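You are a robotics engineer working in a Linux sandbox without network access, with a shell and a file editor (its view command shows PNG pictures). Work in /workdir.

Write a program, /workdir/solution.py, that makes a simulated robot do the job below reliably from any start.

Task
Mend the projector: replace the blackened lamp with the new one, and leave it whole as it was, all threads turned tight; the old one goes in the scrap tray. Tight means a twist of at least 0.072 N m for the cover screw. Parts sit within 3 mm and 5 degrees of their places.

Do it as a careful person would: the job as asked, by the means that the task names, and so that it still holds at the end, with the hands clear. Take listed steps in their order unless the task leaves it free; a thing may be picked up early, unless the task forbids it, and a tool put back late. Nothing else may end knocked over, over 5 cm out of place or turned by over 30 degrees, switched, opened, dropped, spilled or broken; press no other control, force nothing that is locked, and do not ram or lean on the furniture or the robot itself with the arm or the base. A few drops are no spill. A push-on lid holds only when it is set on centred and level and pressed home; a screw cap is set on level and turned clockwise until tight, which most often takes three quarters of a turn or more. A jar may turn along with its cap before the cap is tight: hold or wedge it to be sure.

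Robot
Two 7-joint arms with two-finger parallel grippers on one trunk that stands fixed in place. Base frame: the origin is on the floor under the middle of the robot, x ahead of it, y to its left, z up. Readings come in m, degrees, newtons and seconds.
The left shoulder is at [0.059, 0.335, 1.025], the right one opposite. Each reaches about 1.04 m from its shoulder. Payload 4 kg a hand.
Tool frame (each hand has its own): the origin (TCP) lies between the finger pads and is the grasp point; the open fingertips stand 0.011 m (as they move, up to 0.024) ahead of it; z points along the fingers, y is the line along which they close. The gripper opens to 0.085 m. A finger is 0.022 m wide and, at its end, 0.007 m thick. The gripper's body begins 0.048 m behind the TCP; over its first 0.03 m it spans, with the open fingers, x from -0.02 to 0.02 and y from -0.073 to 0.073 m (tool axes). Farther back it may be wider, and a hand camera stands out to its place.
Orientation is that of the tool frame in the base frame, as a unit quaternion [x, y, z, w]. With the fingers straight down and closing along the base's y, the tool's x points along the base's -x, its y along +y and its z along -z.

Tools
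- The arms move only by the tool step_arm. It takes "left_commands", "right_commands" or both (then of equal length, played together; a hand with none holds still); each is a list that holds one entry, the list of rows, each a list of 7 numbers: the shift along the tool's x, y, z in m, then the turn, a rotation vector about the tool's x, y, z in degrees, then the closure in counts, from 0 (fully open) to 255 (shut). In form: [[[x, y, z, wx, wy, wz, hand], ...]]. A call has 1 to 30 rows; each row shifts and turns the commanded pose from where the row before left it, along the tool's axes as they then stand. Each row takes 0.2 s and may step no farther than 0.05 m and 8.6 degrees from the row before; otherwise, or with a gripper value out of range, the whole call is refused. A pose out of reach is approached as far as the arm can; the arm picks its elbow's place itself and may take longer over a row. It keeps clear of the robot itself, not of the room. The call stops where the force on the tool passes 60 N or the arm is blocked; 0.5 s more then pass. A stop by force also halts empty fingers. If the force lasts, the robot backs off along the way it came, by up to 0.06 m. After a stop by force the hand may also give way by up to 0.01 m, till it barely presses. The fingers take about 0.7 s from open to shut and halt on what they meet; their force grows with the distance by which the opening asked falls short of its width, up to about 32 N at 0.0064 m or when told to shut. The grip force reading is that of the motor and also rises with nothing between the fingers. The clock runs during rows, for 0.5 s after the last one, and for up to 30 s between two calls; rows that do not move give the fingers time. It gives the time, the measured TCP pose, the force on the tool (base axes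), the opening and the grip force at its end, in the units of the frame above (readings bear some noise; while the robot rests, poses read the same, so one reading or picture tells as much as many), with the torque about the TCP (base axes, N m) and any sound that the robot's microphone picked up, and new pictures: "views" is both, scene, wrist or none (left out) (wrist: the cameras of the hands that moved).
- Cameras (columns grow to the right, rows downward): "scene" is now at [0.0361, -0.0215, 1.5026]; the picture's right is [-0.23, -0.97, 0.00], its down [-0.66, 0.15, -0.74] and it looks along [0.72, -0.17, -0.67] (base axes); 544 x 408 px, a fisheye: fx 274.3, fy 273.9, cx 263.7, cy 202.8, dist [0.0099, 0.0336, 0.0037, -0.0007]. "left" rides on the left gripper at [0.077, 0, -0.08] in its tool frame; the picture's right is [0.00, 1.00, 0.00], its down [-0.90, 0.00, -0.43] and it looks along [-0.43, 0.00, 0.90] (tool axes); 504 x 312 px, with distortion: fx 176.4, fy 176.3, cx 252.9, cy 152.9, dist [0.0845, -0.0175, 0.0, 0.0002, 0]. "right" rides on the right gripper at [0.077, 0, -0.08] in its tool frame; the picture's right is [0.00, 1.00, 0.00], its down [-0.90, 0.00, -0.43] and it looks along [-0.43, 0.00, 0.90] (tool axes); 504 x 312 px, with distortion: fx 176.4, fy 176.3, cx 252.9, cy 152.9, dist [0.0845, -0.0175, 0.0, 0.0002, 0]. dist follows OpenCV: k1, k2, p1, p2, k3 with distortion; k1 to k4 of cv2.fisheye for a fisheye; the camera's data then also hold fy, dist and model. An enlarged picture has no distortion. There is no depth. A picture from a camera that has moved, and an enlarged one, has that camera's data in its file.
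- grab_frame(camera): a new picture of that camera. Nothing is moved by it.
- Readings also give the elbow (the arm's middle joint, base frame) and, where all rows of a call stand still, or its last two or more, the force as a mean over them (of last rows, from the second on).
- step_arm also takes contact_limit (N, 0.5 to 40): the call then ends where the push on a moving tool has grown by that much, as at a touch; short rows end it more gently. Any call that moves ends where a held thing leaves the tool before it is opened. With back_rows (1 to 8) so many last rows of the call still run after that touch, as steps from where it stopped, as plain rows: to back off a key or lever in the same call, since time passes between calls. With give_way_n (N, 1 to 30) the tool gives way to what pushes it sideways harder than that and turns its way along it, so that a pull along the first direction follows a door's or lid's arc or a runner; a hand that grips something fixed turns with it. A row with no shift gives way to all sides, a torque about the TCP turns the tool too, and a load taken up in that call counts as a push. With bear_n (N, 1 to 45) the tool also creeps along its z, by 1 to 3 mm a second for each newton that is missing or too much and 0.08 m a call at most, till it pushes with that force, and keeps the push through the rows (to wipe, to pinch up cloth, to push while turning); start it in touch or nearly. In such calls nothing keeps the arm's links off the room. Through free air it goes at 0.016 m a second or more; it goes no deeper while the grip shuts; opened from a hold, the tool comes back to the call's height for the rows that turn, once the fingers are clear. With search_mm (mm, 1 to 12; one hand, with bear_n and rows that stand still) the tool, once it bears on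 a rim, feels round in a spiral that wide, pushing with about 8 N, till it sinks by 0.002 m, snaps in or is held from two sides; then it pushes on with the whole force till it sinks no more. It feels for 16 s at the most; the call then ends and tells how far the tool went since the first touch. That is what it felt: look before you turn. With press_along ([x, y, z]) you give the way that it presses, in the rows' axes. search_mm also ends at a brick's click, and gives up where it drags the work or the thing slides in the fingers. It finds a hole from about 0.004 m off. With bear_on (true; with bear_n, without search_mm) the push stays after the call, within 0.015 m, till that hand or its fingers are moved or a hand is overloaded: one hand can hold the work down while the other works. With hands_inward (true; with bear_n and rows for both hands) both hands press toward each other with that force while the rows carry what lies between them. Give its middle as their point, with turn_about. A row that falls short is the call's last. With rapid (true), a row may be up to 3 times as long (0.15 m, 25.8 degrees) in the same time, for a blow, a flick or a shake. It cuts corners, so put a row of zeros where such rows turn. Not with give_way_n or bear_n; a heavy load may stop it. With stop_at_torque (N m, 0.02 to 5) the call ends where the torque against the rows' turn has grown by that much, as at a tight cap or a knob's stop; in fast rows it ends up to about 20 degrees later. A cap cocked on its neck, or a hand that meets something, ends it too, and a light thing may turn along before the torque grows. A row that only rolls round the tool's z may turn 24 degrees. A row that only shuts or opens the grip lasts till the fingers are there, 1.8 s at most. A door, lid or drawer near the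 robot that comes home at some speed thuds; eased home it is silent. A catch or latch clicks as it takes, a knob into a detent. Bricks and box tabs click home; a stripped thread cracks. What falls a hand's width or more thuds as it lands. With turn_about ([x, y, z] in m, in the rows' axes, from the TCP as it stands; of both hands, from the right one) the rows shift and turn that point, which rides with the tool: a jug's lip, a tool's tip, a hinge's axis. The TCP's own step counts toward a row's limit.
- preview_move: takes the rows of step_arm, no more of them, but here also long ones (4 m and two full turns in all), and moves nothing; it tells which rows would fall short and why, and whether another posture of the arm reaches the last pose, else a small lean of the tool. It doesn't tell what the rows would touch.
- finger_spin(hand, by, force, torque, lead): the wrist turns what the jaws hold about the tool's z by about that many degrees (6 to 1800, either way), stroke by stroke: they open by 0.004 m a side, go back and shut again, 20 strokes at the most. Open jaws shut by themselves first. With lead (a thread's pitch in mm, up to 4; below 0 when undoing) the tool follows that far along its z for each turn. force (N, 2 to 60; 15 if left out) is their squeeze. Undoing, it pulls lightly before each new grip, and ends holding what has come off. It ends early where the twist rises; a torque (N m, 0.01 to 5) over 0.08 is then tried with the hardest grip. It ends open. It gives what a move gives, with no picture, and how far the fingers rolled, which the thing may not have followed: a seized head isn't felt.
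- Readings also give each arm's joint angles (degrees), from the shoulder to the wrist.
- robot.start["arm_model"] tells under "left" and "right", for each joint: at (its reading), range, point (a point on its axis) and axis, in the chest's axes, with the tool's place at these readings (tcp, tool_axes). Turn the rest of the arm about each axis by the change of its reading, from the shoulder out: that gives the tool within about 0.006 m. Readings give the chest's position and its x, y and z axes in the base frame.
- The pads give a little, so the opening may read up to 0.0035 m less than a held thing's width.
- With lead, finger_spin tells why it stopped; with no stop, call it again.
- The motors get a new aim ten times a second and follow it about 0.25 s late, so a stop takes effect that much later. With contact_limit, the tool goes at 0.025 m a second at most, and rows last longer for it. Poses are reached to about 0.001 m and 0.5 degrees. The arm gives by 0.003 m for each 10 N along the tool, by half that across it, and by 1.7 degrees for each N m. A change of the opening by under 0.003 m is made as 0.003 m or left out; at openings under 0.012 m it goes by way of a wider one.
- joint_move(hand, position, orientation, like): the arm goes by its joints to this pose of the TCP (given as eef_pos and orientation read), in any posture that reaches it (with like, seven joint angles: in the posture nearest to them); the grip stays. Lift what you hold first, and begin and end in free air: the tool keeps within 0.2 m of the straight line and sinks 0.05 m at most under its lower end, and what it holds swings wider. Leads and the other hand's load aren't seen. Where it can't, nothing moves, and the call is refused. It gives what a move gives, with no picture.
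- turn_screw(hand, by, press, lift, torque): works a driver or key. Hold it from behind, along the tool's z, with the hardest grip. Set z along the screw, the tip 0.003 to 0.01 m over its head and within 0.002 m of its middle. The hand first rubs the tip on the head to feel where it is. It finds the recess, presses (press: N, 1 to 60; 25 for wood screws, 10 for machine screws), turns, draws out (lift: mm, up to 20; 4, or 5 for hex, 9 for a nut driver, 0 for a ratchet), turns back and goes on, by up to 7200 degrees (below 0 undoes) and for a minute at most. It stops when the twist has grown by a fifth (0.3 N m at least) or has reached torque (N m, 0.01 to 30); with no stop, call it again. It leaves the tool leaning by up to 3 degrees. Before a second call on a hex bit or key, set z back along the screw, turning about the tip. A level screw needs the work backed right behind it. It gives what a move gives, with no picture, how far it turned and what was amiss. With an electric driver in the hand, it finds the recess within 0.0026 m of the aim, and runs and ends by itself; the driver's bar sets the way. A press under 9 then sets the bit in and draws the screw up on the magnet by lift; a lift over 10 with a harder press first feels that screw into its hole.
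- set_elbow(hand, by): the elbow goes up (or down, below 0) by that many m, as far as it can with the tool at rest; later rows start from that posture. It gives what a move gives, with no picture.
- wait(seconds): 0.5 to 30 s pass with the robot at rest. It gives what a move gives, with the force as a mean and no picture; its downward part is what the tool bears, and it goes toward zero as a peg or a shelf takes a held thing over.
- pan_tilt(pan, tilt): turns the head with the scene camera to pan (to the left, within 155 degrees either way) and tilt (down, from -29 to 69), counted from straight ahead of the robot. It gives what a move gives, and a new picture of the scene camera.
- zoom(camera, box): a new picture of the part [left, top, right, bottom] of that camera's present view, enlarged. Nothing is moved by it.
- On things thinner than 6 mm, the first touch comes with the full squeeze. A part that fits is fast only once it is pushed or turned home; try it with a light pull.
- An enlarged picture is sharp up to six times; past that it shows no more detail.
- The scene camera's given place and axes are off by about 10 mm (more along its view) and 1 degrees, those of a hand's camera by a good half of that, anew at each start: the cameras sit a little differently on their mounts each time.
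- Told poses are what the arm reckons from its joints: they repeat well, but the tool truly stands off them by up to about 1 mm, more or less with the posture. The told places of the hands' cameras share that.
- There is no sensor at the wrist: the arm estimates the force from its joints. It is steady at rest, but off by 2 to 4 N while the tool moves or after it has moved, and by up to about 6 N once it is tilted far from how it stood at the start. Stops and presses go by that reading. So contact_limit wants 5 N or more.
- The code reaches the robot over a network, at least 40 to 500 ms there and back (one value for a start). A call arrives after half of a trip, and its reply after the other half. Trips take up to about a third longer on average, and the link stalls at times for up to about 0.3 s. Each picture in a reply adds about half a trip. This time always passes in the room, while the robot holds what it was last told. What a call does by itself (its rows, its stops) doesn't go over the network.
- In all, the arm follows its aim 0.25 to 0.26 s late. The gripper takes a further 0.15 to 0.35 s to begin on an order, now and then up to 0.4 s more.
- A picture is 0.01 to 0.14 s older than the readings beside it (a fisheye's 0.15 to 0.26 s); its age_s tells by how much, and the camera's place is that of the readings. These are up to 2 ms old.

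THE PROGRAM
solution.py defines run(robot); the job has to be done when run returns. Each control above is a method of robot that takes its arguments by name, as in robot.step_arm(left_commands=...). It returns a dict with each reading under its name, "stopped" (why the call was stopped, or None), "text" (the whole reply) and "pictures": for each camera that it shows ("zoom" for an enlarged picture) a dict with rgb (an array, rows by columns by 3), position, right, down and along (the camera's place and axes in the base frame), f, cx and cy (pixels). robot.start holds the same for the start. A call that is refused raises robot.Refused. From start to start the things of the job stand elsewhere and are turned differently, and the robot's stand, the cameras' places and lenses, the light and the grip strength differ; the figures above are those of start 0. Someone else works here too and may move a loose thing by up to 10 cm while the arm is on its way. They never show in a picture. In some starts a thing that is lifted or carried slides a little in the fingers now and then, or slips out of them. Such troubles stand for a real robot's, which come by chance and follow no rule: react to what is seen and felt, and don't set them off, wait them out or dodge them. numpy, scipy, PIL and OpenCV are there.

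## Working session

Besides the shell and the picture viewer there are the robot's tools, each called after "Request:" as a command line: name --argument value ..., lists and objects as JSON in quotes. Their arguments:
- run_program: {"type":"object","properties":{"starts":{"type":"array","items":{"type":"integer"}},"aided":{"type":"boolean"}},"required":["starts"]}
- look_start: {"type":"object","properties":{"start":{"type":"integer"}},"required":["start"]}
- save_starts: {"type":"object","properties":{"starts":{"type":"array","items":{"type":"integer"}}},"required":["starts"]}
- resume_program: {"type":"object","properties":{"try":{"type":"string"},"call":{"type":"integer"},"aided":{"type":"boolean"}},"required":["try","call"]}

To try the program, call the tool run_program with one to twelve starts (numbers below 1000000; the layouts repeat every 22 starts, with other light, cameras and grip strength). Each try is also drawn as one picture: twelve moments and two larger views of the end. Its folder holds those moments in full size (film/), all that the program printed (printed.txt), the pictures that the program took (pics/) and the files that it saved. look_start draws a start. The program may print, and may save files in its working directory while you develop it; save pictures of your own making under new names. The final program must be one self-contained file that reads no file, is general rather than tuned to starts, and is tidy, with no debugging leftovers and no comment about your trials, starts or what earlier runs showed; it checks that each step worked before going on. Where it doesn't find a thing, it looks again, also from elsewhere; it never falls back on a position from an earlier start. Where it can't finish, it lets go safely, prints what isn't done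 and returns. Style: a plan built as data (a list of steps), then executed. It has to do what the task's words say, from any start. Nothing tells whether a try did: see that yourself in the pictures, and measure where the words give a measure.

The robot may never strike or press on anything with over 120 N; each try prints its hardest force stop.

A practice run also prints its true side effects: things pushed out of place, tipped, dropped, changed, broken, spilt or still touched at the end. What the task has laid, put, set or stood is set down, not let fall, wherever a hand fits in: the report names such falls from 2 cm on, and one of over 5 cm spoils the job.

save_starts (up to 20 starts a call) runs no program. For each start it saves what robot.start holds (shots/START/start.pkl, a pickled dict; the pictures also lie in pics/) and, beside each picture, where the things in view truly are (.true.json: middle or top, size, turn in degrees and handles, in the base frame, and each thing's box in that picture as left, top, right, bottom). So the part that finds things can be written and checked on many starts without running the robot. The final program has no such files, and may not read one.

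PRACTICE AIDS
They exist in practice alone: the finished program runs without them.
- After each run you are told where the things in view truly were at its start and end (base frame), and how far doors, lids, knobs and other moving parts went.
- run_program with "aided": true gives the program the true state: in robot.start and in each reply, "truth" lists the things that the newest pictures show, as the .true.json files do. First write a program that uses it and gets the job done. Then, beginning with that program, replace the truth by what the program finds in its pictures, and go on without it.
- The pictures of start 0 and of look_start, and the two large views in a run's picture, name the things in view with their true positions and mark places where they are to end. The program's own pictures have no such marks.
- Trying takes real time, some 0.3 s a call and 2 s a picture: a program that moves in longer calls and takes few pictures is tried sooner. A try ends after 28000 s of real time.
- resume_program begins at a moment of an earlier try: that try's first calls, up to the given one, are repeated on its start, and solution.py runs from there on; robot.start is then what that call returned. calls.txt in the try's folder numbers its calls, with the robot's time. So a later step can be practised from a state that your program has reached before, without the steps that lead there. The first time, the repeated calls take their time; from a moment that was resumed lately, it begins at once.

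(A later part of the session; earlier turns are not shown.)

View /workdir/pics/m.png

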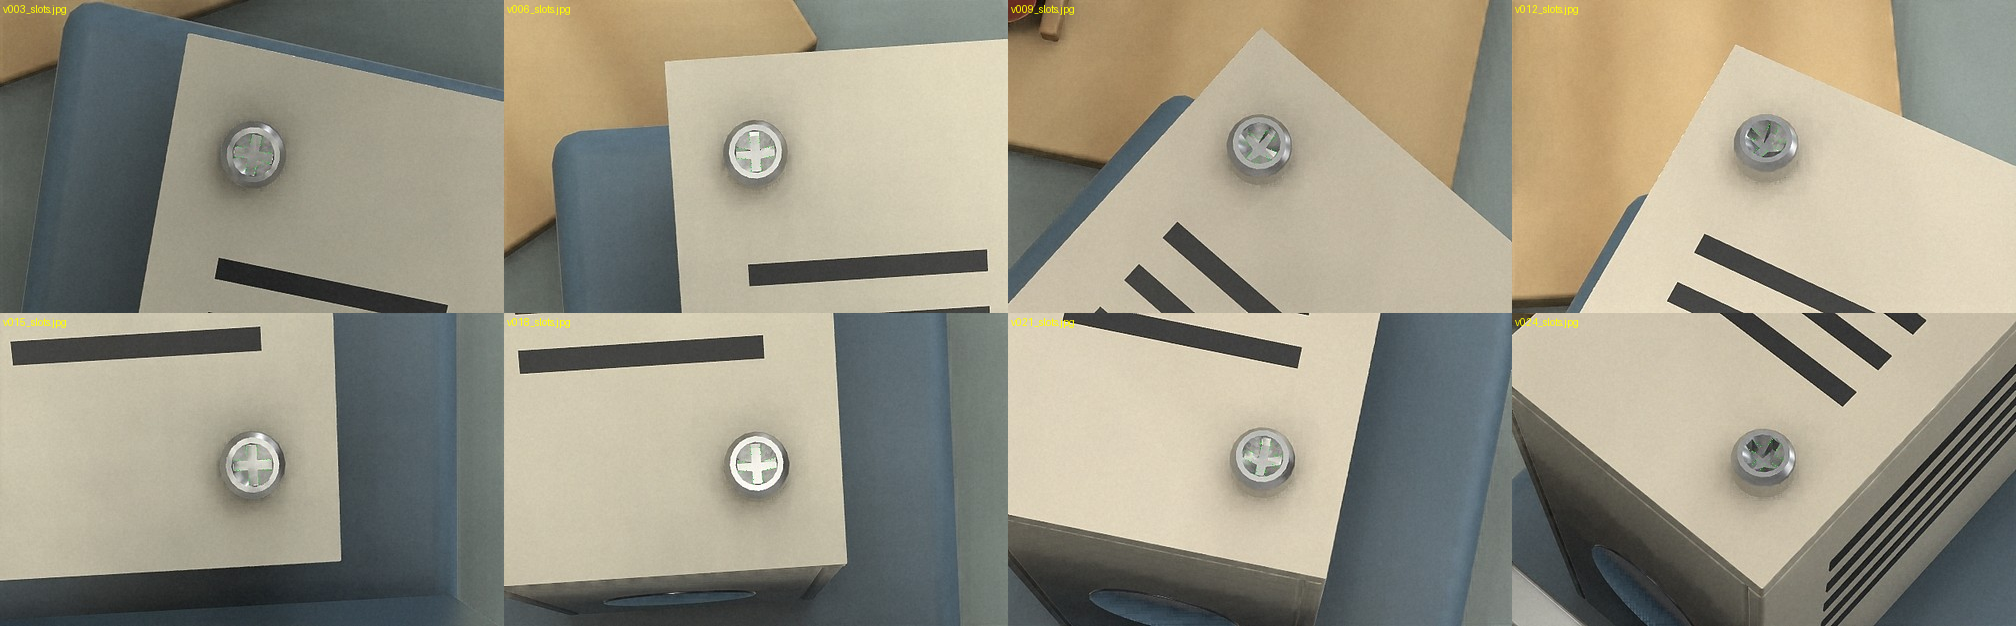

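```bash
cd /workdir; wc -l src/*; cat src/00_head.py src/10_parts.py
```

```text
   119 src/00_head.py
   269 src/10_parts.py
   245 src/20_vision.py
   363 src/30_arm.py
   497 src/40_bench.py
   592 src/50_job.py
    64 src/60_plan.py
  2149 total
"""Replace the projector's blackened lamp with the new one.

The head camera finds the parts and the hand cameras measure them, both by matching known outlines.  The stubby
screwdriver breaks the cover screws loose and gives them their last, tight turn; the fingers spin them out and in.
While the cover is off, the screws stand in the two hollow pegs on the board.

Lengths are in metres and angles in degrees.  A pose is a 4 x 4 matrix, in the base frame unless said otherwise.
"""
from collections import namedtuple
from functools import lru_cache, partial
from itertools import product

import cv2
import numpy as np
from scipy.linalg import block_diag
from scipy.ndimage import map_coordinates, maximum_filter1d
from scipy.spatial import ConvexHull
from scipy.spatial.transform import Rotation


class Trouble(Exception):
    """A step did not work."""


# ---------------------------------------------------------------------------------------------------- geometry

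X, Y, Z = np.eye(3)
MM = 0.001


def frame(position=(0, 0, 0), axes=np.eye(3)):
    pose = np.eye(4)
    pose[:3, :3], pose[:3, 3] = axes, position
    return pose


def turn(vector):
    """The pose that turns by a rotation vector."""
    return frame(axes=Rotation.from_rotvec(vector, degrees=True).as_matrix())


def turn_of(pose):
    return Rotation.from_matrix(pose[:3, :3]).as_rotvec(degrees=True)


def turned_about(pose, point, vector):
    return frame(point) @ turn(vector) @ frame(-np.asarray(point)) @ pose


def shifted(pose, by):
    return frame(by) @ pose


def at_height(pose, height):
    return shifted(pose, (height - pose[2, 3]) * Z)


def at_least(pose, height):
    return at_height(pose, max(height, pose[2, 3]))


def inverse(pose):
    return np.linalg.inv(pose)


def apply(pose, points):
    return np.asarray(points) @ pose[:3, :3].T + pose[:3, 3]


def unit(vector):
    return vector / (np.linalg.norm(vector, axis=-1, keepdims=True) + 1e-12)


def distance(a, b):
    return float(np.linalg.norm(np.subtract(a, b)))


def level_distance(a, b):
    return np.linalg.norm(np.subtract(a, b)[..., :2], axis=-1)


def angle_between(a, b):
    return np.degrees(np.arccos(np.clip(np.sum(unit(a) * unit(b), axis=-1), -1, 1)))


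def swing_between(a, b):
    """The least rotation vector that takes direction a to direction b."""
    return unit(np.cross(a, b)) * angle_between(a, b)


def bearing(vector):
    return np.degrees(np.arctan2(vector[1], vector[0]))


def wrapped(angle, period=360):
    return (angle + period / 2) % period - period / 2


def pointing(heading, tilt=0, roll=0):
    """A hand that points down, leans by tilt towards heading and is rolled; unrolled, its camera trails."""
    return frame(axes=Rotation.from_euler("ZYZ", [heading, 180 - tilt, roll], degrees=True).as_matrix())


def gap_between(a, b):
    """How far apart two boxes are at least; each is given by its eight corners."""
    sides_a, sides_b = unit(a[[1, 2, 4]] - a[0]), unit(b[[1, 2, 4]] - b[0])
    axes = np.vstack([sides_a, sides_b, unit(np.cross(sides_a[:, None], sides_b).reshape(9, 3))])
    a, b = a @ axes.T, b @ axes.T
    return np.maximum(a.min(axis=0) - b.max(axis=0), b.min(axis=0) - a.max(axis=0)).max()


def freedom(shifts, turns, axes=np.eye(3)):
    """How far a pose may be off: in millimetres along each axis, and in degrees about it."""
    return block_diag(axes * shifts * MM, axes * np.radians(turns))


def is_near(pose, other, within, degrees):
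    error = inverse(pose) @ other
    return np.linalg.norm(error[:3, 3]) < within and np.linalg.norm(turn_of(error)) < degrees


# ---------------------------------------------------------------------------------------------------- the parts

# A tint is a mix of red, green and blue that is higher on a shape than round it.
DARK, LIGHT = (-.33, -.33, -.33), (.33, .33, .33)
RED, AMBER, BLUE, STEEL = (.8, -1, 0), (.4, 0, -.9), (-1, -.4, 1.2), (1.3, 0, -1)
ANY, HIDES = None, ()  # any edge will do; the shape only hides others
FOREIGN = "foreign"  # any hue that differs from the surface round about


class Shape:
    """A convex body or patch, or a single edge with the tint on its right.  Its points are given in millimetres."""

    def __init__(self, points, tint):
        self.points, self.tint = MM * np.array(points, float), tint
        self.box = np.array(list(product(*zip(self.points.min(axis=0), self.points.max(axis=0)))))
        self.solid = np.linalg.matrix_rank(self.points - self.points[0], 1e-6) == 3
        if self.solid:
            self.faces = np.unique(ConvexHull(self.points).equations.round(7), axis=0) + [0, 0, 0, 0.1 * MM]

    def hides(self, eye, points):
        if not self.solid:
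            return np.zeros(len(points), bool)
        start, end = self.faces @ np.append(eye, 1), points @ self.faces[:, :3].T + self.faces[:, 3]
        crossing = start / (start - end + 1e-15)
        enters = np.where(start > 0, np.where(end < 0, crossing, 1), 0).max(axis=1)
        return enters < np.where((start <= 0) & (end > 0), crossing, 1).min(axis=1)


def in_sight(eye, points, in_the_way):
    """Which of the points can be seen past the (shapes, pose) pairs."""
    seen = np.ones(len(points), bool)
    for shapes, pose in in_the_way:
        back = inverse(pose)
        local_eye, local_points = apply(back, eye), apply(back, points)
        for shape in shapes:
            seen &= ~shape.hides(local_eye, local_points)
    return seen


def lathe(profile, tint, at=(0, 0), squareness=2):
    """A body round the z axis, from (height, radius) pairs."""
    angles = np.linspace(0, 2 * np.pi, 32, endpoint=False)
    ring = np.stack([np.cos(angles), np.sin(angles)], axis=1)
    ring = ring / np.linalg.norm(ring, squareness, axis=1, keepdims=True)
    return Shape([(*(at + radius * way), height) for height, radius in profile for way in ring], tint)


def block(xs, ys, zs, tint=HIDES):
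    return Shape(list(product(xs, ys, zs)), tint)


def mirrored(tint, *edges):
    """The edges, and their images on the other side of y = 0."""
    return [Shape(ends, tint) for a, b in edges for ends in ([a, b], np.multiply([b, a], [1, -1, 1]))]


def middle_of(shapes):
    corners = np.vstack([shape.box for shape in shapes])
    return (corners.min(axis=0) + corners.max(axis=0)) / 2


def radius_of(shapes):
    return np.linalg.norm(np.vstack([shape.points for shape in shapes]) - middle_of(shapes), axis=1).max()


# The open fingers as their own camera sees them, in the tool frame.
FINGER_RIMS = mirrored(
    DARK, [(9.56, -49.3, 9.38), (9.56, -43.7, 9.38)], [(6, -42.5, 11), (-5, -42.5, 11)],
    [(-10.91, -42.5, 3), (-10.91, -42.5, -24)], [(-10.91, -43.5, -26.25), (-10.91, -46, -26.25)],
    [(7, -55.77, -22), (7, -55.77, -11)], [(7, -68.44, -33.77), (7, -62.34, -31.56)])
FINGER_SEAMS = mirrored(
    DARK, [(10.91, -43.95, -23), (10.91, -43.95, 4)], [(10.91, -48.9, -26.36), (10.91, -45.1, -26.36)],
    [(10.91, -49.05, -8), (10.91, -49.05, -24)])

# The projector and all that sits in it share one frame: on the deck, under the middle of the lamp; the lens is to -x.
DECK_HEIGHT, COVER_TOP = 0.0672, 0.0763
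POSTS = [(36.5, 15), (-36.5, -15)]
GATE = block((-73, -66), (-52, 52), (-5, 73))
PROJECTOR = [
    block((-136, 58), (-58, 58), (-57, -5), BLUE), block((-132, -73), (-30, 30), (-5, 59), BLUE), GATE,
    block((-179, -132), (-19, 19), (15, 53), DARK), lathe([(0, 15.1), (12.9, 15.1)], HIDES),
    *[lathe([(0, 4.5), (72, 4.5)], HIDES, at) for at in POSTS]]
DECK = [
    block((-45.4, 45.4), (-23, 23), [0], STEEL), lathe([(12.9, 15.1)], ANY), lathe([(12.9, 8.4)], DARK),
    *[lathe([(72, 4.5)], ANY, at) for at in POSTS], *[shape for shape in PROJECTOR if shape.tint is HIDES]]
COVER = [
    block((-49.9, 49.9), (-27, 27), (-4.7, 76.3), ANY),
    *[block((x - 1.48, x + 1.48), (-16.9, 16.9), [76.3], DARK) for x in 7.755 * np.arange(-2.5, 3)],
    *[block((-33.6, 33.6), [y], (z - 1.6, z + 1.6), DARK) for y in (-27, 27) for z in 42.2 + 8 * np.arange(-2, 3)]]
SHIELD = [lathe([(0, 19.5), (17.5, 19.5)], DARK), lathe([(17.5, 19.5), (44.6, 19.5)], ANY),
          lathe([(44.6, 19.5), (65.7, 19.5), (66, 18.3)], DARK)]
LAMP_ENDS = [lathe([(0, 6.2), (0.6, 7.75), (16.1, 7.75)], AMBER),
             lathe([(48.9, 12.35), (52.7, 12.35), (55.5, 9.2), (57, 3)], ANY)]
BULB = [(16.1, 9.7), (19.1, 12.35), (48.9, 12.35)]
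QUADRANTS = list(product((-1, 1), (-1, 1)))
TRAY = [Shape([(sx * x, sy * y, z) for x, y in ((70, 45), (65, 50)) for sx, sy in QUADRANTS for z in (0, 25)], RED)]
LEAFLET = [block((-150, 150), (-210, 210), (-5, 0), LIGHT)]

# The two hollow pegs for the screws, from between their tops, and the rest of the board that they stand on.
PEG_SPOTS = [(-22.6, 0), (22.6, 0)]
PEGS = [lathe([(-12, 8.15), (0, 8.15)], ANY, at) for at in PEG_SPOTS]
PEG_TOPS = [lathe([(0, 8.15)], ANY, at) for at in PEG_SPOTS]
PEG_HOLES = [lathe([(0, 2.9)], DARK, at) for at in PEG_SPOTS]
BOARD_CORNER = [Shape([(63, 45, -12), end], ANY) for end in ((-45, 45, -12), (63, -30, -12))]
BOARD = [block((-207, 63), (-215, 45), [-12], ANY),
         *[lathe([(-12, 13.8), (0, 13.8)], ANY, (x, 0)) for x in (-159.5, -90)],
         *[lathe([(0, 8.9)], DARK, (x, 0)) for x in (-159.5, -90)]]

# The screwdriver, from its tip along z.
DRIVER = [
    lathe([(0, 1), (1.5, 2.2), (3.4, 2.9), (15.4, 2.9)], DARK), lathe([(15.4, 2.8), (42.5, 2.8)], HIDES),
    lathe([(42.5, 7), (43.8, 12.3), (45.5, 13.7), (54, 12.6)], RED, squareness=2.4),
    lathe([(54, 12.6), (63.3, 16.7), (77.9, 17.4), (88.9, 16.3)], DARK, squareness=2.4),
    lathe([(88.9, 16.3), (90, 14.6), (92.9, 8.8), (95.4, 1)], RED, squareness=2.4)]
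# Its bit, as it shows from behind the handle: two shoulders, and the end of the bright shaft.
BIT = mirrored(DARK, [(0, 3.05, 3.6), (0, 3.05, 11)], [(0, 1.5, 0.4), (0, 2.9, 2.6)]) + mirrored(
    LIGHT, [(-2.5, 1.2, 15.4), (-1.4, 2.4, 15.4)], [(-2.8, 0, 15.4), (-2.6, 1.1, 15.4)])

# A cover screw, from under its head: the whole of it, the head's bevelled top and the edges of its slots.
HEAD_HEIGHT, SHANK_LENGTH, THREAD_LENGTH = 0.0035, 0.007, 0.0028
SCREW = [lathe([(0, 4.5), (2.85, 4.5), (3.5, 3.7)], ANY), lathe([(-7, 1.5), (-6.5, 2), (0, 2)], ANY)]
HEAD_TOP = [lathe([(3.5, 3.7)], ANY), lathe([(2.85, 4.5), (3.5, 3.7)], ANY)]
CROSS = [Shape(apply(turn(angle * Z), [(1.2, y, 3.5), (2.6, y, 3.5)]), ANY)
         for angle in (0, 90, 180, 270) for y in (-0.65, 0.65)]
MOUTH = [lathe([(0, 2.85)], ANY)]  # of a hole for it
# Its flanks mirror what it rests on: all that shows of a fallen one is what faces up.
SCREW_TOP = [lathe([(3.2, 4.2)], FOREIGN), lathe([(3.5, 3.7)], ANY), lathe([(3.5, 2.75)], ANY)]
SCREW_UNDERSIDE = [lathe([(0, 4.5)], FOREIGN), lathe([(-7, 1.5), (-6.5, 2), (0, 2)], ANY)]
SCREW_SIDE = mirrored(
    FOREIGN, [(-2, 0, -5.8), (-1.4, 1, -5.9)], [(-0.7, 1.85, -5.3), (-0.7, 1.75, -1.9)], [(2.2, 2, 4.2), (3.3, 0, 4.2)],
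    [(-3.9, 2.4, 0), (-3, 3.4, 0.2)], [(-2.6, 3.8, 1.1), (-2.6, 3.9, 3.6)]) + mirrored(
    LIGHT, [(-4.5, 0, 0), (-3.9, 2.25, 0)], [(-4.5, 0, 2.7), (-3.9, 2.25, 2.7)], [(-3.1, 2, 4.1), (-3.7, 0, 4.1)])

# How a thing can rest: its pose over the table, and the turns about the vertical that make it look different.
Stance = namedtuple("Stance", "pose turns")
ALL_ROUND, HALF_ROUND, EVERY_WAY = range(0, 360, 15), range(-90, 90, 10), range(0, 360, 30)

# How it is gripped: its width, the fingers' opening beforehand and the least gap that they need, the height on its
# axis where the pads go and the fingertips' least distance from what it rests on; for when it is not upright, the
# directions of the hand's camera from its axis and the hand's leans, best first; and the last stretch of the way
# down, on which the fingers are meant to touch.
Hold = namedtuple("Hold", "width opening least_gap height floor_gap headings leans touch", defaults=[0])
UPRIGHT_LEANS = (0, 5, -5, 10, -10, 15, -15, 20, -20, 25, -25)
PINCH_LEANS = (20, 25, 30, 15, 35, 40)
LYING_LEANS = (45, 40, 50, 35, 30, 25, 20, 10, 0)
BY_BULB = Hold(0.0247, 0.0407, 0.003, 0.036, 0.003, (180, 0), LYING_LEANS)
BY_BASE = Hold(0.0155, 0.0235, -0.008, 0.006, 0.003, (0,), (50, 45))
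BY_SLEEVE = Hold(0.039, 0.055, 0.003, 0.056, 0.003, (180, 0), LYING_LEANS)
BY_SIDES = Hold(0.054, 0.07, 0.003, 0.054, 0.003, (), ())
BY_HANDLE = Hold(0.035, 0.051, 0.003, 0.0775, 0.007, (180,), (15, 20, 10, 25))
BY_HANDLE_ANYHOW = BY_HANDLE._replace(headings=(180, 0), leans=(0, 10, 20, 30, 40))
BY_HEAD = Hold(0.009, 0.0135, 0.002, 0.0015, 0, (180, 0), (0, 15, 30, 45), 0.007)

FROM_ABOVE = 0.155, (0, 15, 30)  # a camera's distance and its slants
ASLANT = [(0.155, (slant, 15)) for slant in (10, 5, 13)]
FAIR_MATCH, LIKELY_MATCH, CLEAR_MATCH, SURE_MATCH = 0.45, 0.53, 0.6, 0.75


def resting(height, turns, pitch=0):
    return Stance(frame(height * Z) @ turn(pitch * Y), turns)


def yaw_of(pose):
    return bearing(pose[:3, 1]) - 90


def is_upright(pose):
    return pose[2, 2] > 0.95


class Part:
    def __init__(self, name, shapes, stances, *holds):
        self.name, self.shapes, self.stances, self.holds = name, shapes, stances, holds
        self.middle, self.radius = middle_of(shapes), radius_of(shapes)
        self.pose = None  # while it is not known, or the part is in a hand
        self.home = self.origin = None  # where it was first picked up, and where last
        self.lost_at = None  # where the hand was when it last let go
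        self.give = 4 if self.radius > 0.1 else 1.5  # millimetres that a match may raise or lower it
        self.least_match, self.clarity = CLEAR_MATCH, 0  # the score that it needs to be believed, and the last one
        self.outlook = self.radius + 0.22, (30, 45, 15)  # from how far it is best looked at, and at what slants

    @property
    def centre(self):
        return apply(self.pose, self.middle)

    def places(self, spots, stance, yaws):
        """Its poses when it rests in that stance with its middle over one of the spots."""
        centred = shifted(stance.pose, -apply(stance.pose, self.middle) * [1, 1, 0])
        return [frame(spot) @ turn(yaw * Z) @ centred for spot in spots for yaw in yaws]

    def poses_at(self, spot):
        """The ways in which it can look when it rests on a spot of the table."""
        return [pose for stance in self.stances for pose in self.places([spot], stance, stance.turns)]

    def is_round(self, pose):
        return abs(pose[2, 2]) > 0.95 and len(self.stances[0].turns) == 1

    def slack(self, pose):
        """How far a match may shift and turn it while it rests."""
        return freedom((10, 10, self.give), (0, 0, 0 if self.is_round(pose) else 5))

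    def boxes(self, pose):
        return apply(pose, [shape.box for shape in self.shapes if shape.solid])

    def share_in_sight(self, pose, eye, in_the_way):
        return in_sight(eye, np.vstack(self.boxes(pose)), in_the_way).mean()

    def grip_in(self, hand, pose):
        """Its pose in the frame of a hand that takes it.  What is round counts as turned like the hand."""
        return inverse(hand) @ pose @ turn(self.is_round(pose) * yaw_of(inverse(pose) @ hand) * Z)

    def grasps(self, pose, hold):
        """The poses of a hand that holds the part where it rests, each with a cost."""
        if is_upright(pose):
            headings, leans = yaw_of(pose) + np.array(ALL_ROUND if self.is_round(pose) else (0, 180)), UPRIGHT_LEANS
        else:
            headings, leans = bearing(pose[:3, 2]) + np.array(hold.headings), hold.leans
        floor = min(apply(pose, shape.points)[:, 2].min() for shape in self.shapes) + hold.floor_gap
        for (rank, lean), heading in product(enumerate(leans), headings):
            hand = pointing(heading, lean, 180)
            along = hand[:3, 2]
            tips = apply(pose, hold.height * Z) + PAD_DEPTH * along
            tips += along * max(floor + FINGER_HALF * abs(hand[2, 0]) - tips[2], 0) / along[2]
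            yield 0.4 * rank, shifted(hand, tips - fingertips_ahead(hold.width) * along)


class Socket:
    """A hole in a thing; the head of a loose screw in it stands so much over its mouth."""

    def __init__(self, thing, mouth, rise):
        self.thing, self.rise, self.offset = thing, rise, frame(mouth)
        self.places = [frame(mouth + rise * Z) @ turn(yaw * Z) for yaw in ALL_ROUND]

    @property
    def mouth(self):
        return self.thing.pose @ self.offset


class Screw(Part):
    ON_ITS_TIP, ON_ITS_HEAD = resting(SHANK_LENGTH, [0]), resting(HEAD_HEIGHT, [0], 180)
    ON_ITS_SIDE, TOPPLING = resting(0.0042, ALL_ROUND, 68), resting(0.012, ALL_ROUND, 105)
    LEANING_IN_A_HOLE = resting(0.0027, ALL_ROUND, 37)

    def __init__(self, hole, peg):
        super().__init__("cover screw", SCREW, [self.ON_ITS_HEAD, self.ON_ITS_SIDE], BY_HEAD)
        self.give, self.least_match, self.outlook = 0, LIKELY_MATCH, FROM_ABOVE
        self.hole, self.peg = hole, peg
        self.socket = hole  # which of the two it is in, if any
        self.slots = None  # their bearing in the projector's frame, when last seen
        self.driven = 0  # how far the driver has turned it since the fingers last did

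    def grasps(self, pose, hold):
        """The head goes between the lowest corners of the fingers, which touch what it rests on."""
        head, rise = apply(pose, hold.height * Z), self.socket.rise if self.socket else 0
        floor = apply(pose, self.shapes[0].points)[:, 2].min() - rise
        if self.is_round(pose):
            headings, rolls = ALL_ROUND, [0]
        else:
            headings, rolls = bearing(pose[:3, 2]) + np.array(hold.headings), (0, 6, -6, 12, -12)
        leans = PINCH_LEANS if is_upright(pose) else hold.leans
        for (rank, lean), heading, roll in product(enumerate(leans), headings, rolls):
            hand = turn(roll * pose[:3, 2]) @ pointing(heading, lean, 180)
            height = head[2] - floor - 0.012 * abs(hand[2, 1])
            inward = min(height / max(2 * hand[2, 0], 0.01), 0.0025)
            depth = (inward * hand[2, 0] - height) / hand[2, 2]
            pinched = apply(hand, [inward - FINGER_HALF, 0, fingertips_ahead(hold.width) - depth])
            yield 0.4 * rank + 0.1 * abs(roll), shifted(hand, head - pinched)
```

```bash
cd /workdir; cat src/20_vision.py
```

```text
# ---------------------------------------------------------------------------------------------------- vision

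Match = namedtuple("Match", "pose score")
FAINT_EDGE = 0.012  # a slope of brightness, per pixel, that grain alone can give
UNSEEN = -9999 - 9999j  # the pixel of a point that another thing hides


def foreign(rgb, reach):
    """For each pixel, from 0 to 1: how much its hue differs from the usual one within so many pixels."""
    hue = np.log(0.05 + cv2.GaussianBlur(rgb, (0, 0), 1))
    hue -= hue.mean(axis=2, keepdims=True)
    usual = cv2.medianBlur(np.uint8(np.clip(128.5 + 200 * hue, 0, 255)), 2 * reach + 1)
    return np.tanh(np.linalg.norm(hue - (np.float32(usual) - 128) / 200, axis=2) / 0.1)


class View:
    """An undistorted picture, with the poses of its camera and of the hand or head that took it."""

    def __init__(self, picture, hand, mount):
        self.hand, self.camera = hand, hand @ mount
        self.eye, self.axes = self.camera[:3, 3], self.camera[:3, :3]
        self.f, self.centre = picture["f"], complex(picture["cx"], picture["cy"])
        self.rgb = picture["rgb"].astype(np.float32) / max(picture["rgb"].mean(), 1)
        self.in_the_way = []
        self.heeded = np.ones(self.rgb.shape[:2], np.float32)

    def project(self, points):
        """Pixels as complex numbers: column + 1j * row."""
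        local = (np.asarray(points) - self.eye) @ self.axes
        return self.f * (local[..., 0] + 1j * local[..., 1]) / np.maximum(local[..., 2], MM) + self.centre

    def ray(self, pixel):
        offset = (pixel - self.centre) / self.f
        return unit(self.axes @ [offset.real, offset.imag, 1])

    def shows(self, pixels, margin=0):
        rows, columns = self.rgb.shape[:2]
        return ((pixels.real >= margin) & (pixels.real <= columns - 1 - margin)
                & (pixels.imag >= margin) & (pixels.imag <= rows - 1 - margin))

    def scale(self, point):
        """Pixels per metre at that point."""
        return self.f / max((point - self.eye) @ self.axes[:, 2], MM)

    def overlook(self, shapes, pose, margin):
        """Take no notice of what lies on the shapes, or within the margin round them."""
        for shape in shapes:
            pixels = self.project(apply(pose, shape.points))
            if abs(pixels).max() < 5000:
                hull = cv2.convexHull(np.int32([pixels.real, pixels.imag]).T.copy())
                cv2.fillConvexPoly(self.heeded, hull, 0)
                cv2.polylines(self.heeded, [hull], True, 0, 1 + min(int(2 * margin * self.scale(pose[:3, 3])), 99))

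    @lru_cache(maxsize=8)
    def slope(self, tint, blur):
        """The way and steepness in which a tint falls off; for tint None, any change, with its angle doubled."""
        image = foreign(self.rgb, 75) if tint is FOREIGN else self.rgb @ np.float32(tint) if tint else self.rgb
        image = cv2.GaussianBlur(image, (0, 0), blur)
        fall = -(cv2.Sobel(image, -1, 1, 0) + 1j * cv2.Sobel(image, -1, 0, 1)) / 8
        if tint is None:
            square = (fall ** 2).mean(axis=2)
            fall = square / np.sqrt(np.abs(square) + 1e-12)
        return (fall * self.heeded).astype(np.complex64)

    @lru_cache(maxsize=20)
    def edges(self, tint, blur):
        """The slope, with all clear edges made equally steep."""
        fall = self.slope(tint, blur)
        return fall / np.hypot(np.abs(fall), np.float32(FAINT_EDGE / blur))


def told_axes(picture):
    return Rotation.from_matrix(np.stack([picture["right"], picture["down"], picture["along"]], axis=1)).as_matrix()


def best(matches):
    return max(matches, key=lambda match: match.score, default=Match(None, -1))


def ranked(matches):
    return sorted(matches, key=lambda match: -match.score)


def pick_up_pixels(image, pixels):
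    return map_coordinates(image, [pixels.imag, pixels.real], order=1)


def outline(view, shapes, pose, spacing):
    """For each tint: points along the outline of its shapes, with their pixels and outward normals."""
    tints, points, normals = [], [], []
    for shape in shapes:
        if shape.tint is HIDES:
            continue
        corners = view.project(apply(pose, shape.points))
        hull = cv2.convexHull(np.float32([corners.real, corners.imag]).T.copy(), returnPoints=False)[:, 0]
        loop = np.array([0, 1]) if len(corners) == 2 else np.append(hull, hull[0])
        run = np.append(0, np.cumsum(np.abs(np.diff(corners[loop]))))
        area = abs(np.sum(corners[loop[:-1]].conj() * corners[loop[1:]]).imag) / 2
        if len(corners) > 2 and not shape.solid and area < 1.7 * run[-1]:
            continue  # a patch too thin to be made out
        count = int(np.clip(run[-1] / spacing, 3, 80))
        at = np.interp((np.arange(count) + 0.5) * run[-1] / count, run, np.arange(len(loop)))
        side = np.minimum(at.astype(int), len(loop) - 2)
        a, b, share = loop[side], loop[side + 1], (at - side)[:, None]
        tints += [shape.tint] * count
        points.append(apply(pose, shape.points[a] * (1 - share) + shape.points[b] * share))
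        normals.append(-1j * np.exp(1j * np.angle(corners[b] - corners[a])))
    if not tints:
        return []
    points, normals = np.vstack(points), np.concatenate(normals)
    facing = in_sight(view.eye, points, [(shapes, pose)])
    pixels = np.where(in_sight(view.eye, points, view.in_the_way), view.project(points), UNSEEN)
    groups = {tint: facing & [tint == other for other in tints] for tint in dict.fromkeys(tints)}
    return [(tint, points[group], pixels[group], normals[group]) for tint, group in groups.items() if group.any()]


def agreement(slope, normals, tint):
    return (slope * np.conj(normals if tint else normals ** 2)).real


def score(view, shapes, pose):
    """How well the picture's edges run along the outline: 0 by chance, 1 at best, and less if little of it shows."""
    votes, shown, total = 0, 0, 0
    for tint, _, pixels, normals in outline(view, shapes, pose, 3):
        seen = view.shows(pixels, 2)
        votes += agreement(pick_up_pixels(view.edges(tint, 1.2), pixels[seen]), normals[seen], tint).sum()
        shown, total = shown + seen.sum(), total + len(pixels)
    return float(votes / max(shown, 0.4 * total, 25))


def slide(view, shapes, pose, reach, blur, normal=Z):
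    """The best match that is found by shifting the pose up to reach, in a plane with that normal."""
    middle = apply(pose, middle_of(shapes))
    span = int(reach * view.scale(middle)) + 2
    rows, columns = view.rgb.shape[:2]
    votes, count = np.zeros((2 * span + 1, 2 * span + 1), np.float32), 0
    for tint, _, pixels, normals in outline(view, shapes, pose, 2.5 * blur):
        edges = view.edges(tint, blur)
        count += len(pixels)
        for pixel, weight in zip(np.round(pixels), np.conj(normals if tint else normals ** 2).astype(np.complex64)):
            top, left = int(pixel.imag) - span, int(pixel.real) - span
            r0, r1 = max(top, 0), min(top + 2 * span + 1, rows)
            c0, c1 = max(left, 0), min(left + 2 * span + 1, columns)
            if r0 < r1 and c0 < c1:
                votes[r0 - top:r1 - top, c0 - left:c1 - left] += (edges[r0:r1, c0:c1] * weight).real
    row, column = np.unravel_index(votes.argmax(), votes.shape)
    ray = view.ray(view.project(middle) + complex(column - span, row - span))
    moved = view.eye + ray * ((middle - view.eye) @ normal) / (ray @ normal)
    return Match(shifted(pose, moved - middle), float(votes.max()) / max(count, 15))


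def fit(views, shapes, pose, slack, reaches=(6, 4, 3, 2, 1.5), pivot=None):
    """Draw the outline onto the nearest edges, looking for them less far in each round."""
    moved = np.zeros(6)
    for reach in reaches:
        about = apply(pose, middle_of(shapes)) if pivot is None else pivot
        steps = np.arange(-reach - 0.5, reach + 0.6, 0.5)
        levers, gaps = [np.zeros((0, 6))], [np.zeros(0)]
        for view in views:
            for tint, points, pixels, normals in outline(view, shapes, pose, 4):
                line = pixels[:, None] + steps * normals[:, None]
                steep = agreement(pick_up_pixels(view.slope(tint, 1.2), line), normals[:, None], tint)
                peak = steep[:, 1:-1].argmax(axis=1) + 1
                before, best, after = (steep[np.arange(len(peak)), peak + k] for k in (-1, 0, 1))
                gap = steps[peak] + 0.25 * (before - after) / np.minimum(before - 2 * best + after, -1e-9)
                good = (best > FAINT_EDGE) & (best >= np.maximum(before, after)) & view.shows(pixels, reach + 2)
                offset = (pixels - view.centre) / view.f
                push = np.stack([normals.real, normals.imag, -(offset * np.conj(normals)).real], axis=1) @ view.axes.T
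                push *= (view.f / np.maximum((points - view.eye) @ view.axes[:, 2], MM))[:, None]
                levers.append(np.hstack([push, np.cross(points - about, push)])[good] @ slack)
                gaps.append(gap[good])
        levers, gaps, step = np.vstack(levers), np.concatenate(gaps), np.zeros(6)
        for _ in range(5):
            weights = 1 / (1 + (3 * (gaps - levers @ step) / reach) ** 2)
            step = np.linalg.solve((levers.T * weights) @ levers + np.eye(6), (levers.T * weights) @ gaps - moved)
        moved += step
        shift, spin = np.split(slack @ step, 2)
        pose = shifted(turned_about(pose, about, np.degrees(spin)), shift)
    return Match(pose, float(np.mean([score(view, shapes, pose) for view in views])))


def locate(view, shapes, guesses, reach, slack):
    """The best match within reach of one of the guesses, the likeliest first; slack gives a pose's freedom."""
    blur = float(np.clip(round(1.5 * MM * view.scale(guesses[0][:3, 3])), 1, 3))
    rough = ranked(slide(view, shapes, guess, reach, blur) for guess in guesses)
    return best(fit([view], shapes, pose, slack(pose)) for pose in [guesses[0]] + [match.pose for match in rough[:3]])


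def spots_round(centre, radius, spacing):
    ticks = spacing * np.arange(-int(radius / spacing), int(radius / spacing) + 1)
    return centre + np.dstack([*np.meshgrid(ticks, ticks), np.zeros((len(ticks),) * 2)])


def sightings(views, part, shapes, centre, radius):
    """Rough matches for a part that rests within radius of a spot, best first.  The last view is the widest."""
    size, found = radius_of(shapes), []
    spacing = max(0.5 * size, 0.07)
    for spot in spots_round(centre, radius + spacing / 2, spacing).reshape(-1, 3):
        poses = part.poses_at(spot)
        middle = apply(poses[0], part.middle)
        margins = [(size + spacing / 2) * view.scale(middle) for view in views[:-1]] + [0]
        view = next((v for v, margin in zip(views, margins) if v.shows(v.project(middle), margin)), None)
        if not view or distance(spot, centre) > radius + spacing / 2:
            continue
        if part.share_in_sight(poses[0], view.eye, view.in_the_way) > 0.3:
            blur = float(np.clip(round(0.06 * size * view.scale(middle)), 1, 3))
            hidden, view.in_the_way = view.in_the_way, []
            matches = ranked(slide(view, shapes, pose, 0.6 * spacing, blur) for pose in poses)
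            found += [(match, view) for match in matches[:2]]
            view.in_the_way = hidden
    found.sort(key=lambda pair: -pair[0].score)
    fitted = [fit([view], shapes, match.pose, part.slack(match.pose), (8, 6, 4, 3, 2)) for match, view in found[:16]]
    distinct = []
    for match in ranked(fitted):
        if all(distance(match.pose[:3, 3], other.pose[:3, 3]) > 0.03 for other in distinct):
            distinct.append(match)
    return distinct


def specks(view, size):
    """The pixels where something so many pixels wide stands out from its surroundings, each with how much it does."""
    image = np.uint8(np.clip(50 * np.log(0.02 + view.rgb) + 160, 0, 255))
    odd = np.tanh(cv2.absdiff(cv2.medianBlur(image, 3), cv2.medianBlur(image, 4 * size + 1)).max(axis=2) / 10)
    merit = cv2.GaussianBlur(odd, (0, 0), size / 4) - 1.5 * cv2.GaussianBlur(odd, (0, 0), size)
    peaks = (merit == cv2.dilate(merit, np.ones((2 * size, 2 * size)))) & (merit * view.heeded > 0.1)
    pixels = np.argwhere(peaks) @ [1j, 1]
    return list(zip(merit[peaks] * view.shows(pixels, size), pixels))


def bare_room(view, spots, sample):
    """For a grid of spots: how many cells it is to the rim of the plain surface that most of the sample lies on."""
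    pixels, image = view.project(spots), np.log(0.02 + cv2.GaussianBlur(view.rgb, (0, 0), 1))
    colours = np.dstack([pick_up_pixels(image[..., channel], pixels) for channel in range(3)])
    edges = pick_up_pixels(np.abs(view.slope(None, 1)), pixels)

    def alike(some, colour, tolerance=0.12):
        return (np.ptp(some - colour, axis=-1) < tolerance) & (abs(some[..., 1] - colour[1]) < 0.35)

    sample = sample & alike(colours, max(colours[sample][::10], key=lambda one: alike(colours[sample], one).sum()))
    usual = np.median(colours[sample], axis=0)
    grain = np.percentile(np.ptp(colours[sample] - usual, axis=-1), 30)
    bare = view.shows(pixels, 3) & alike(colours, usual, 0.015 + 4.3 * grain)
    bare &= edges < 0.02 + 3 * np.median(edges[sample])
    patches = cv2.connectedComponents(cv2.erode(np.uint8(bare), np.ones((3, 3))), connectivity=4)[1]
    return 1 + cv2.distanceTransform(np.uint8((patches > 0) & np.isin(patches, patches[sample])), cv2.DIST_L2, 5)
```

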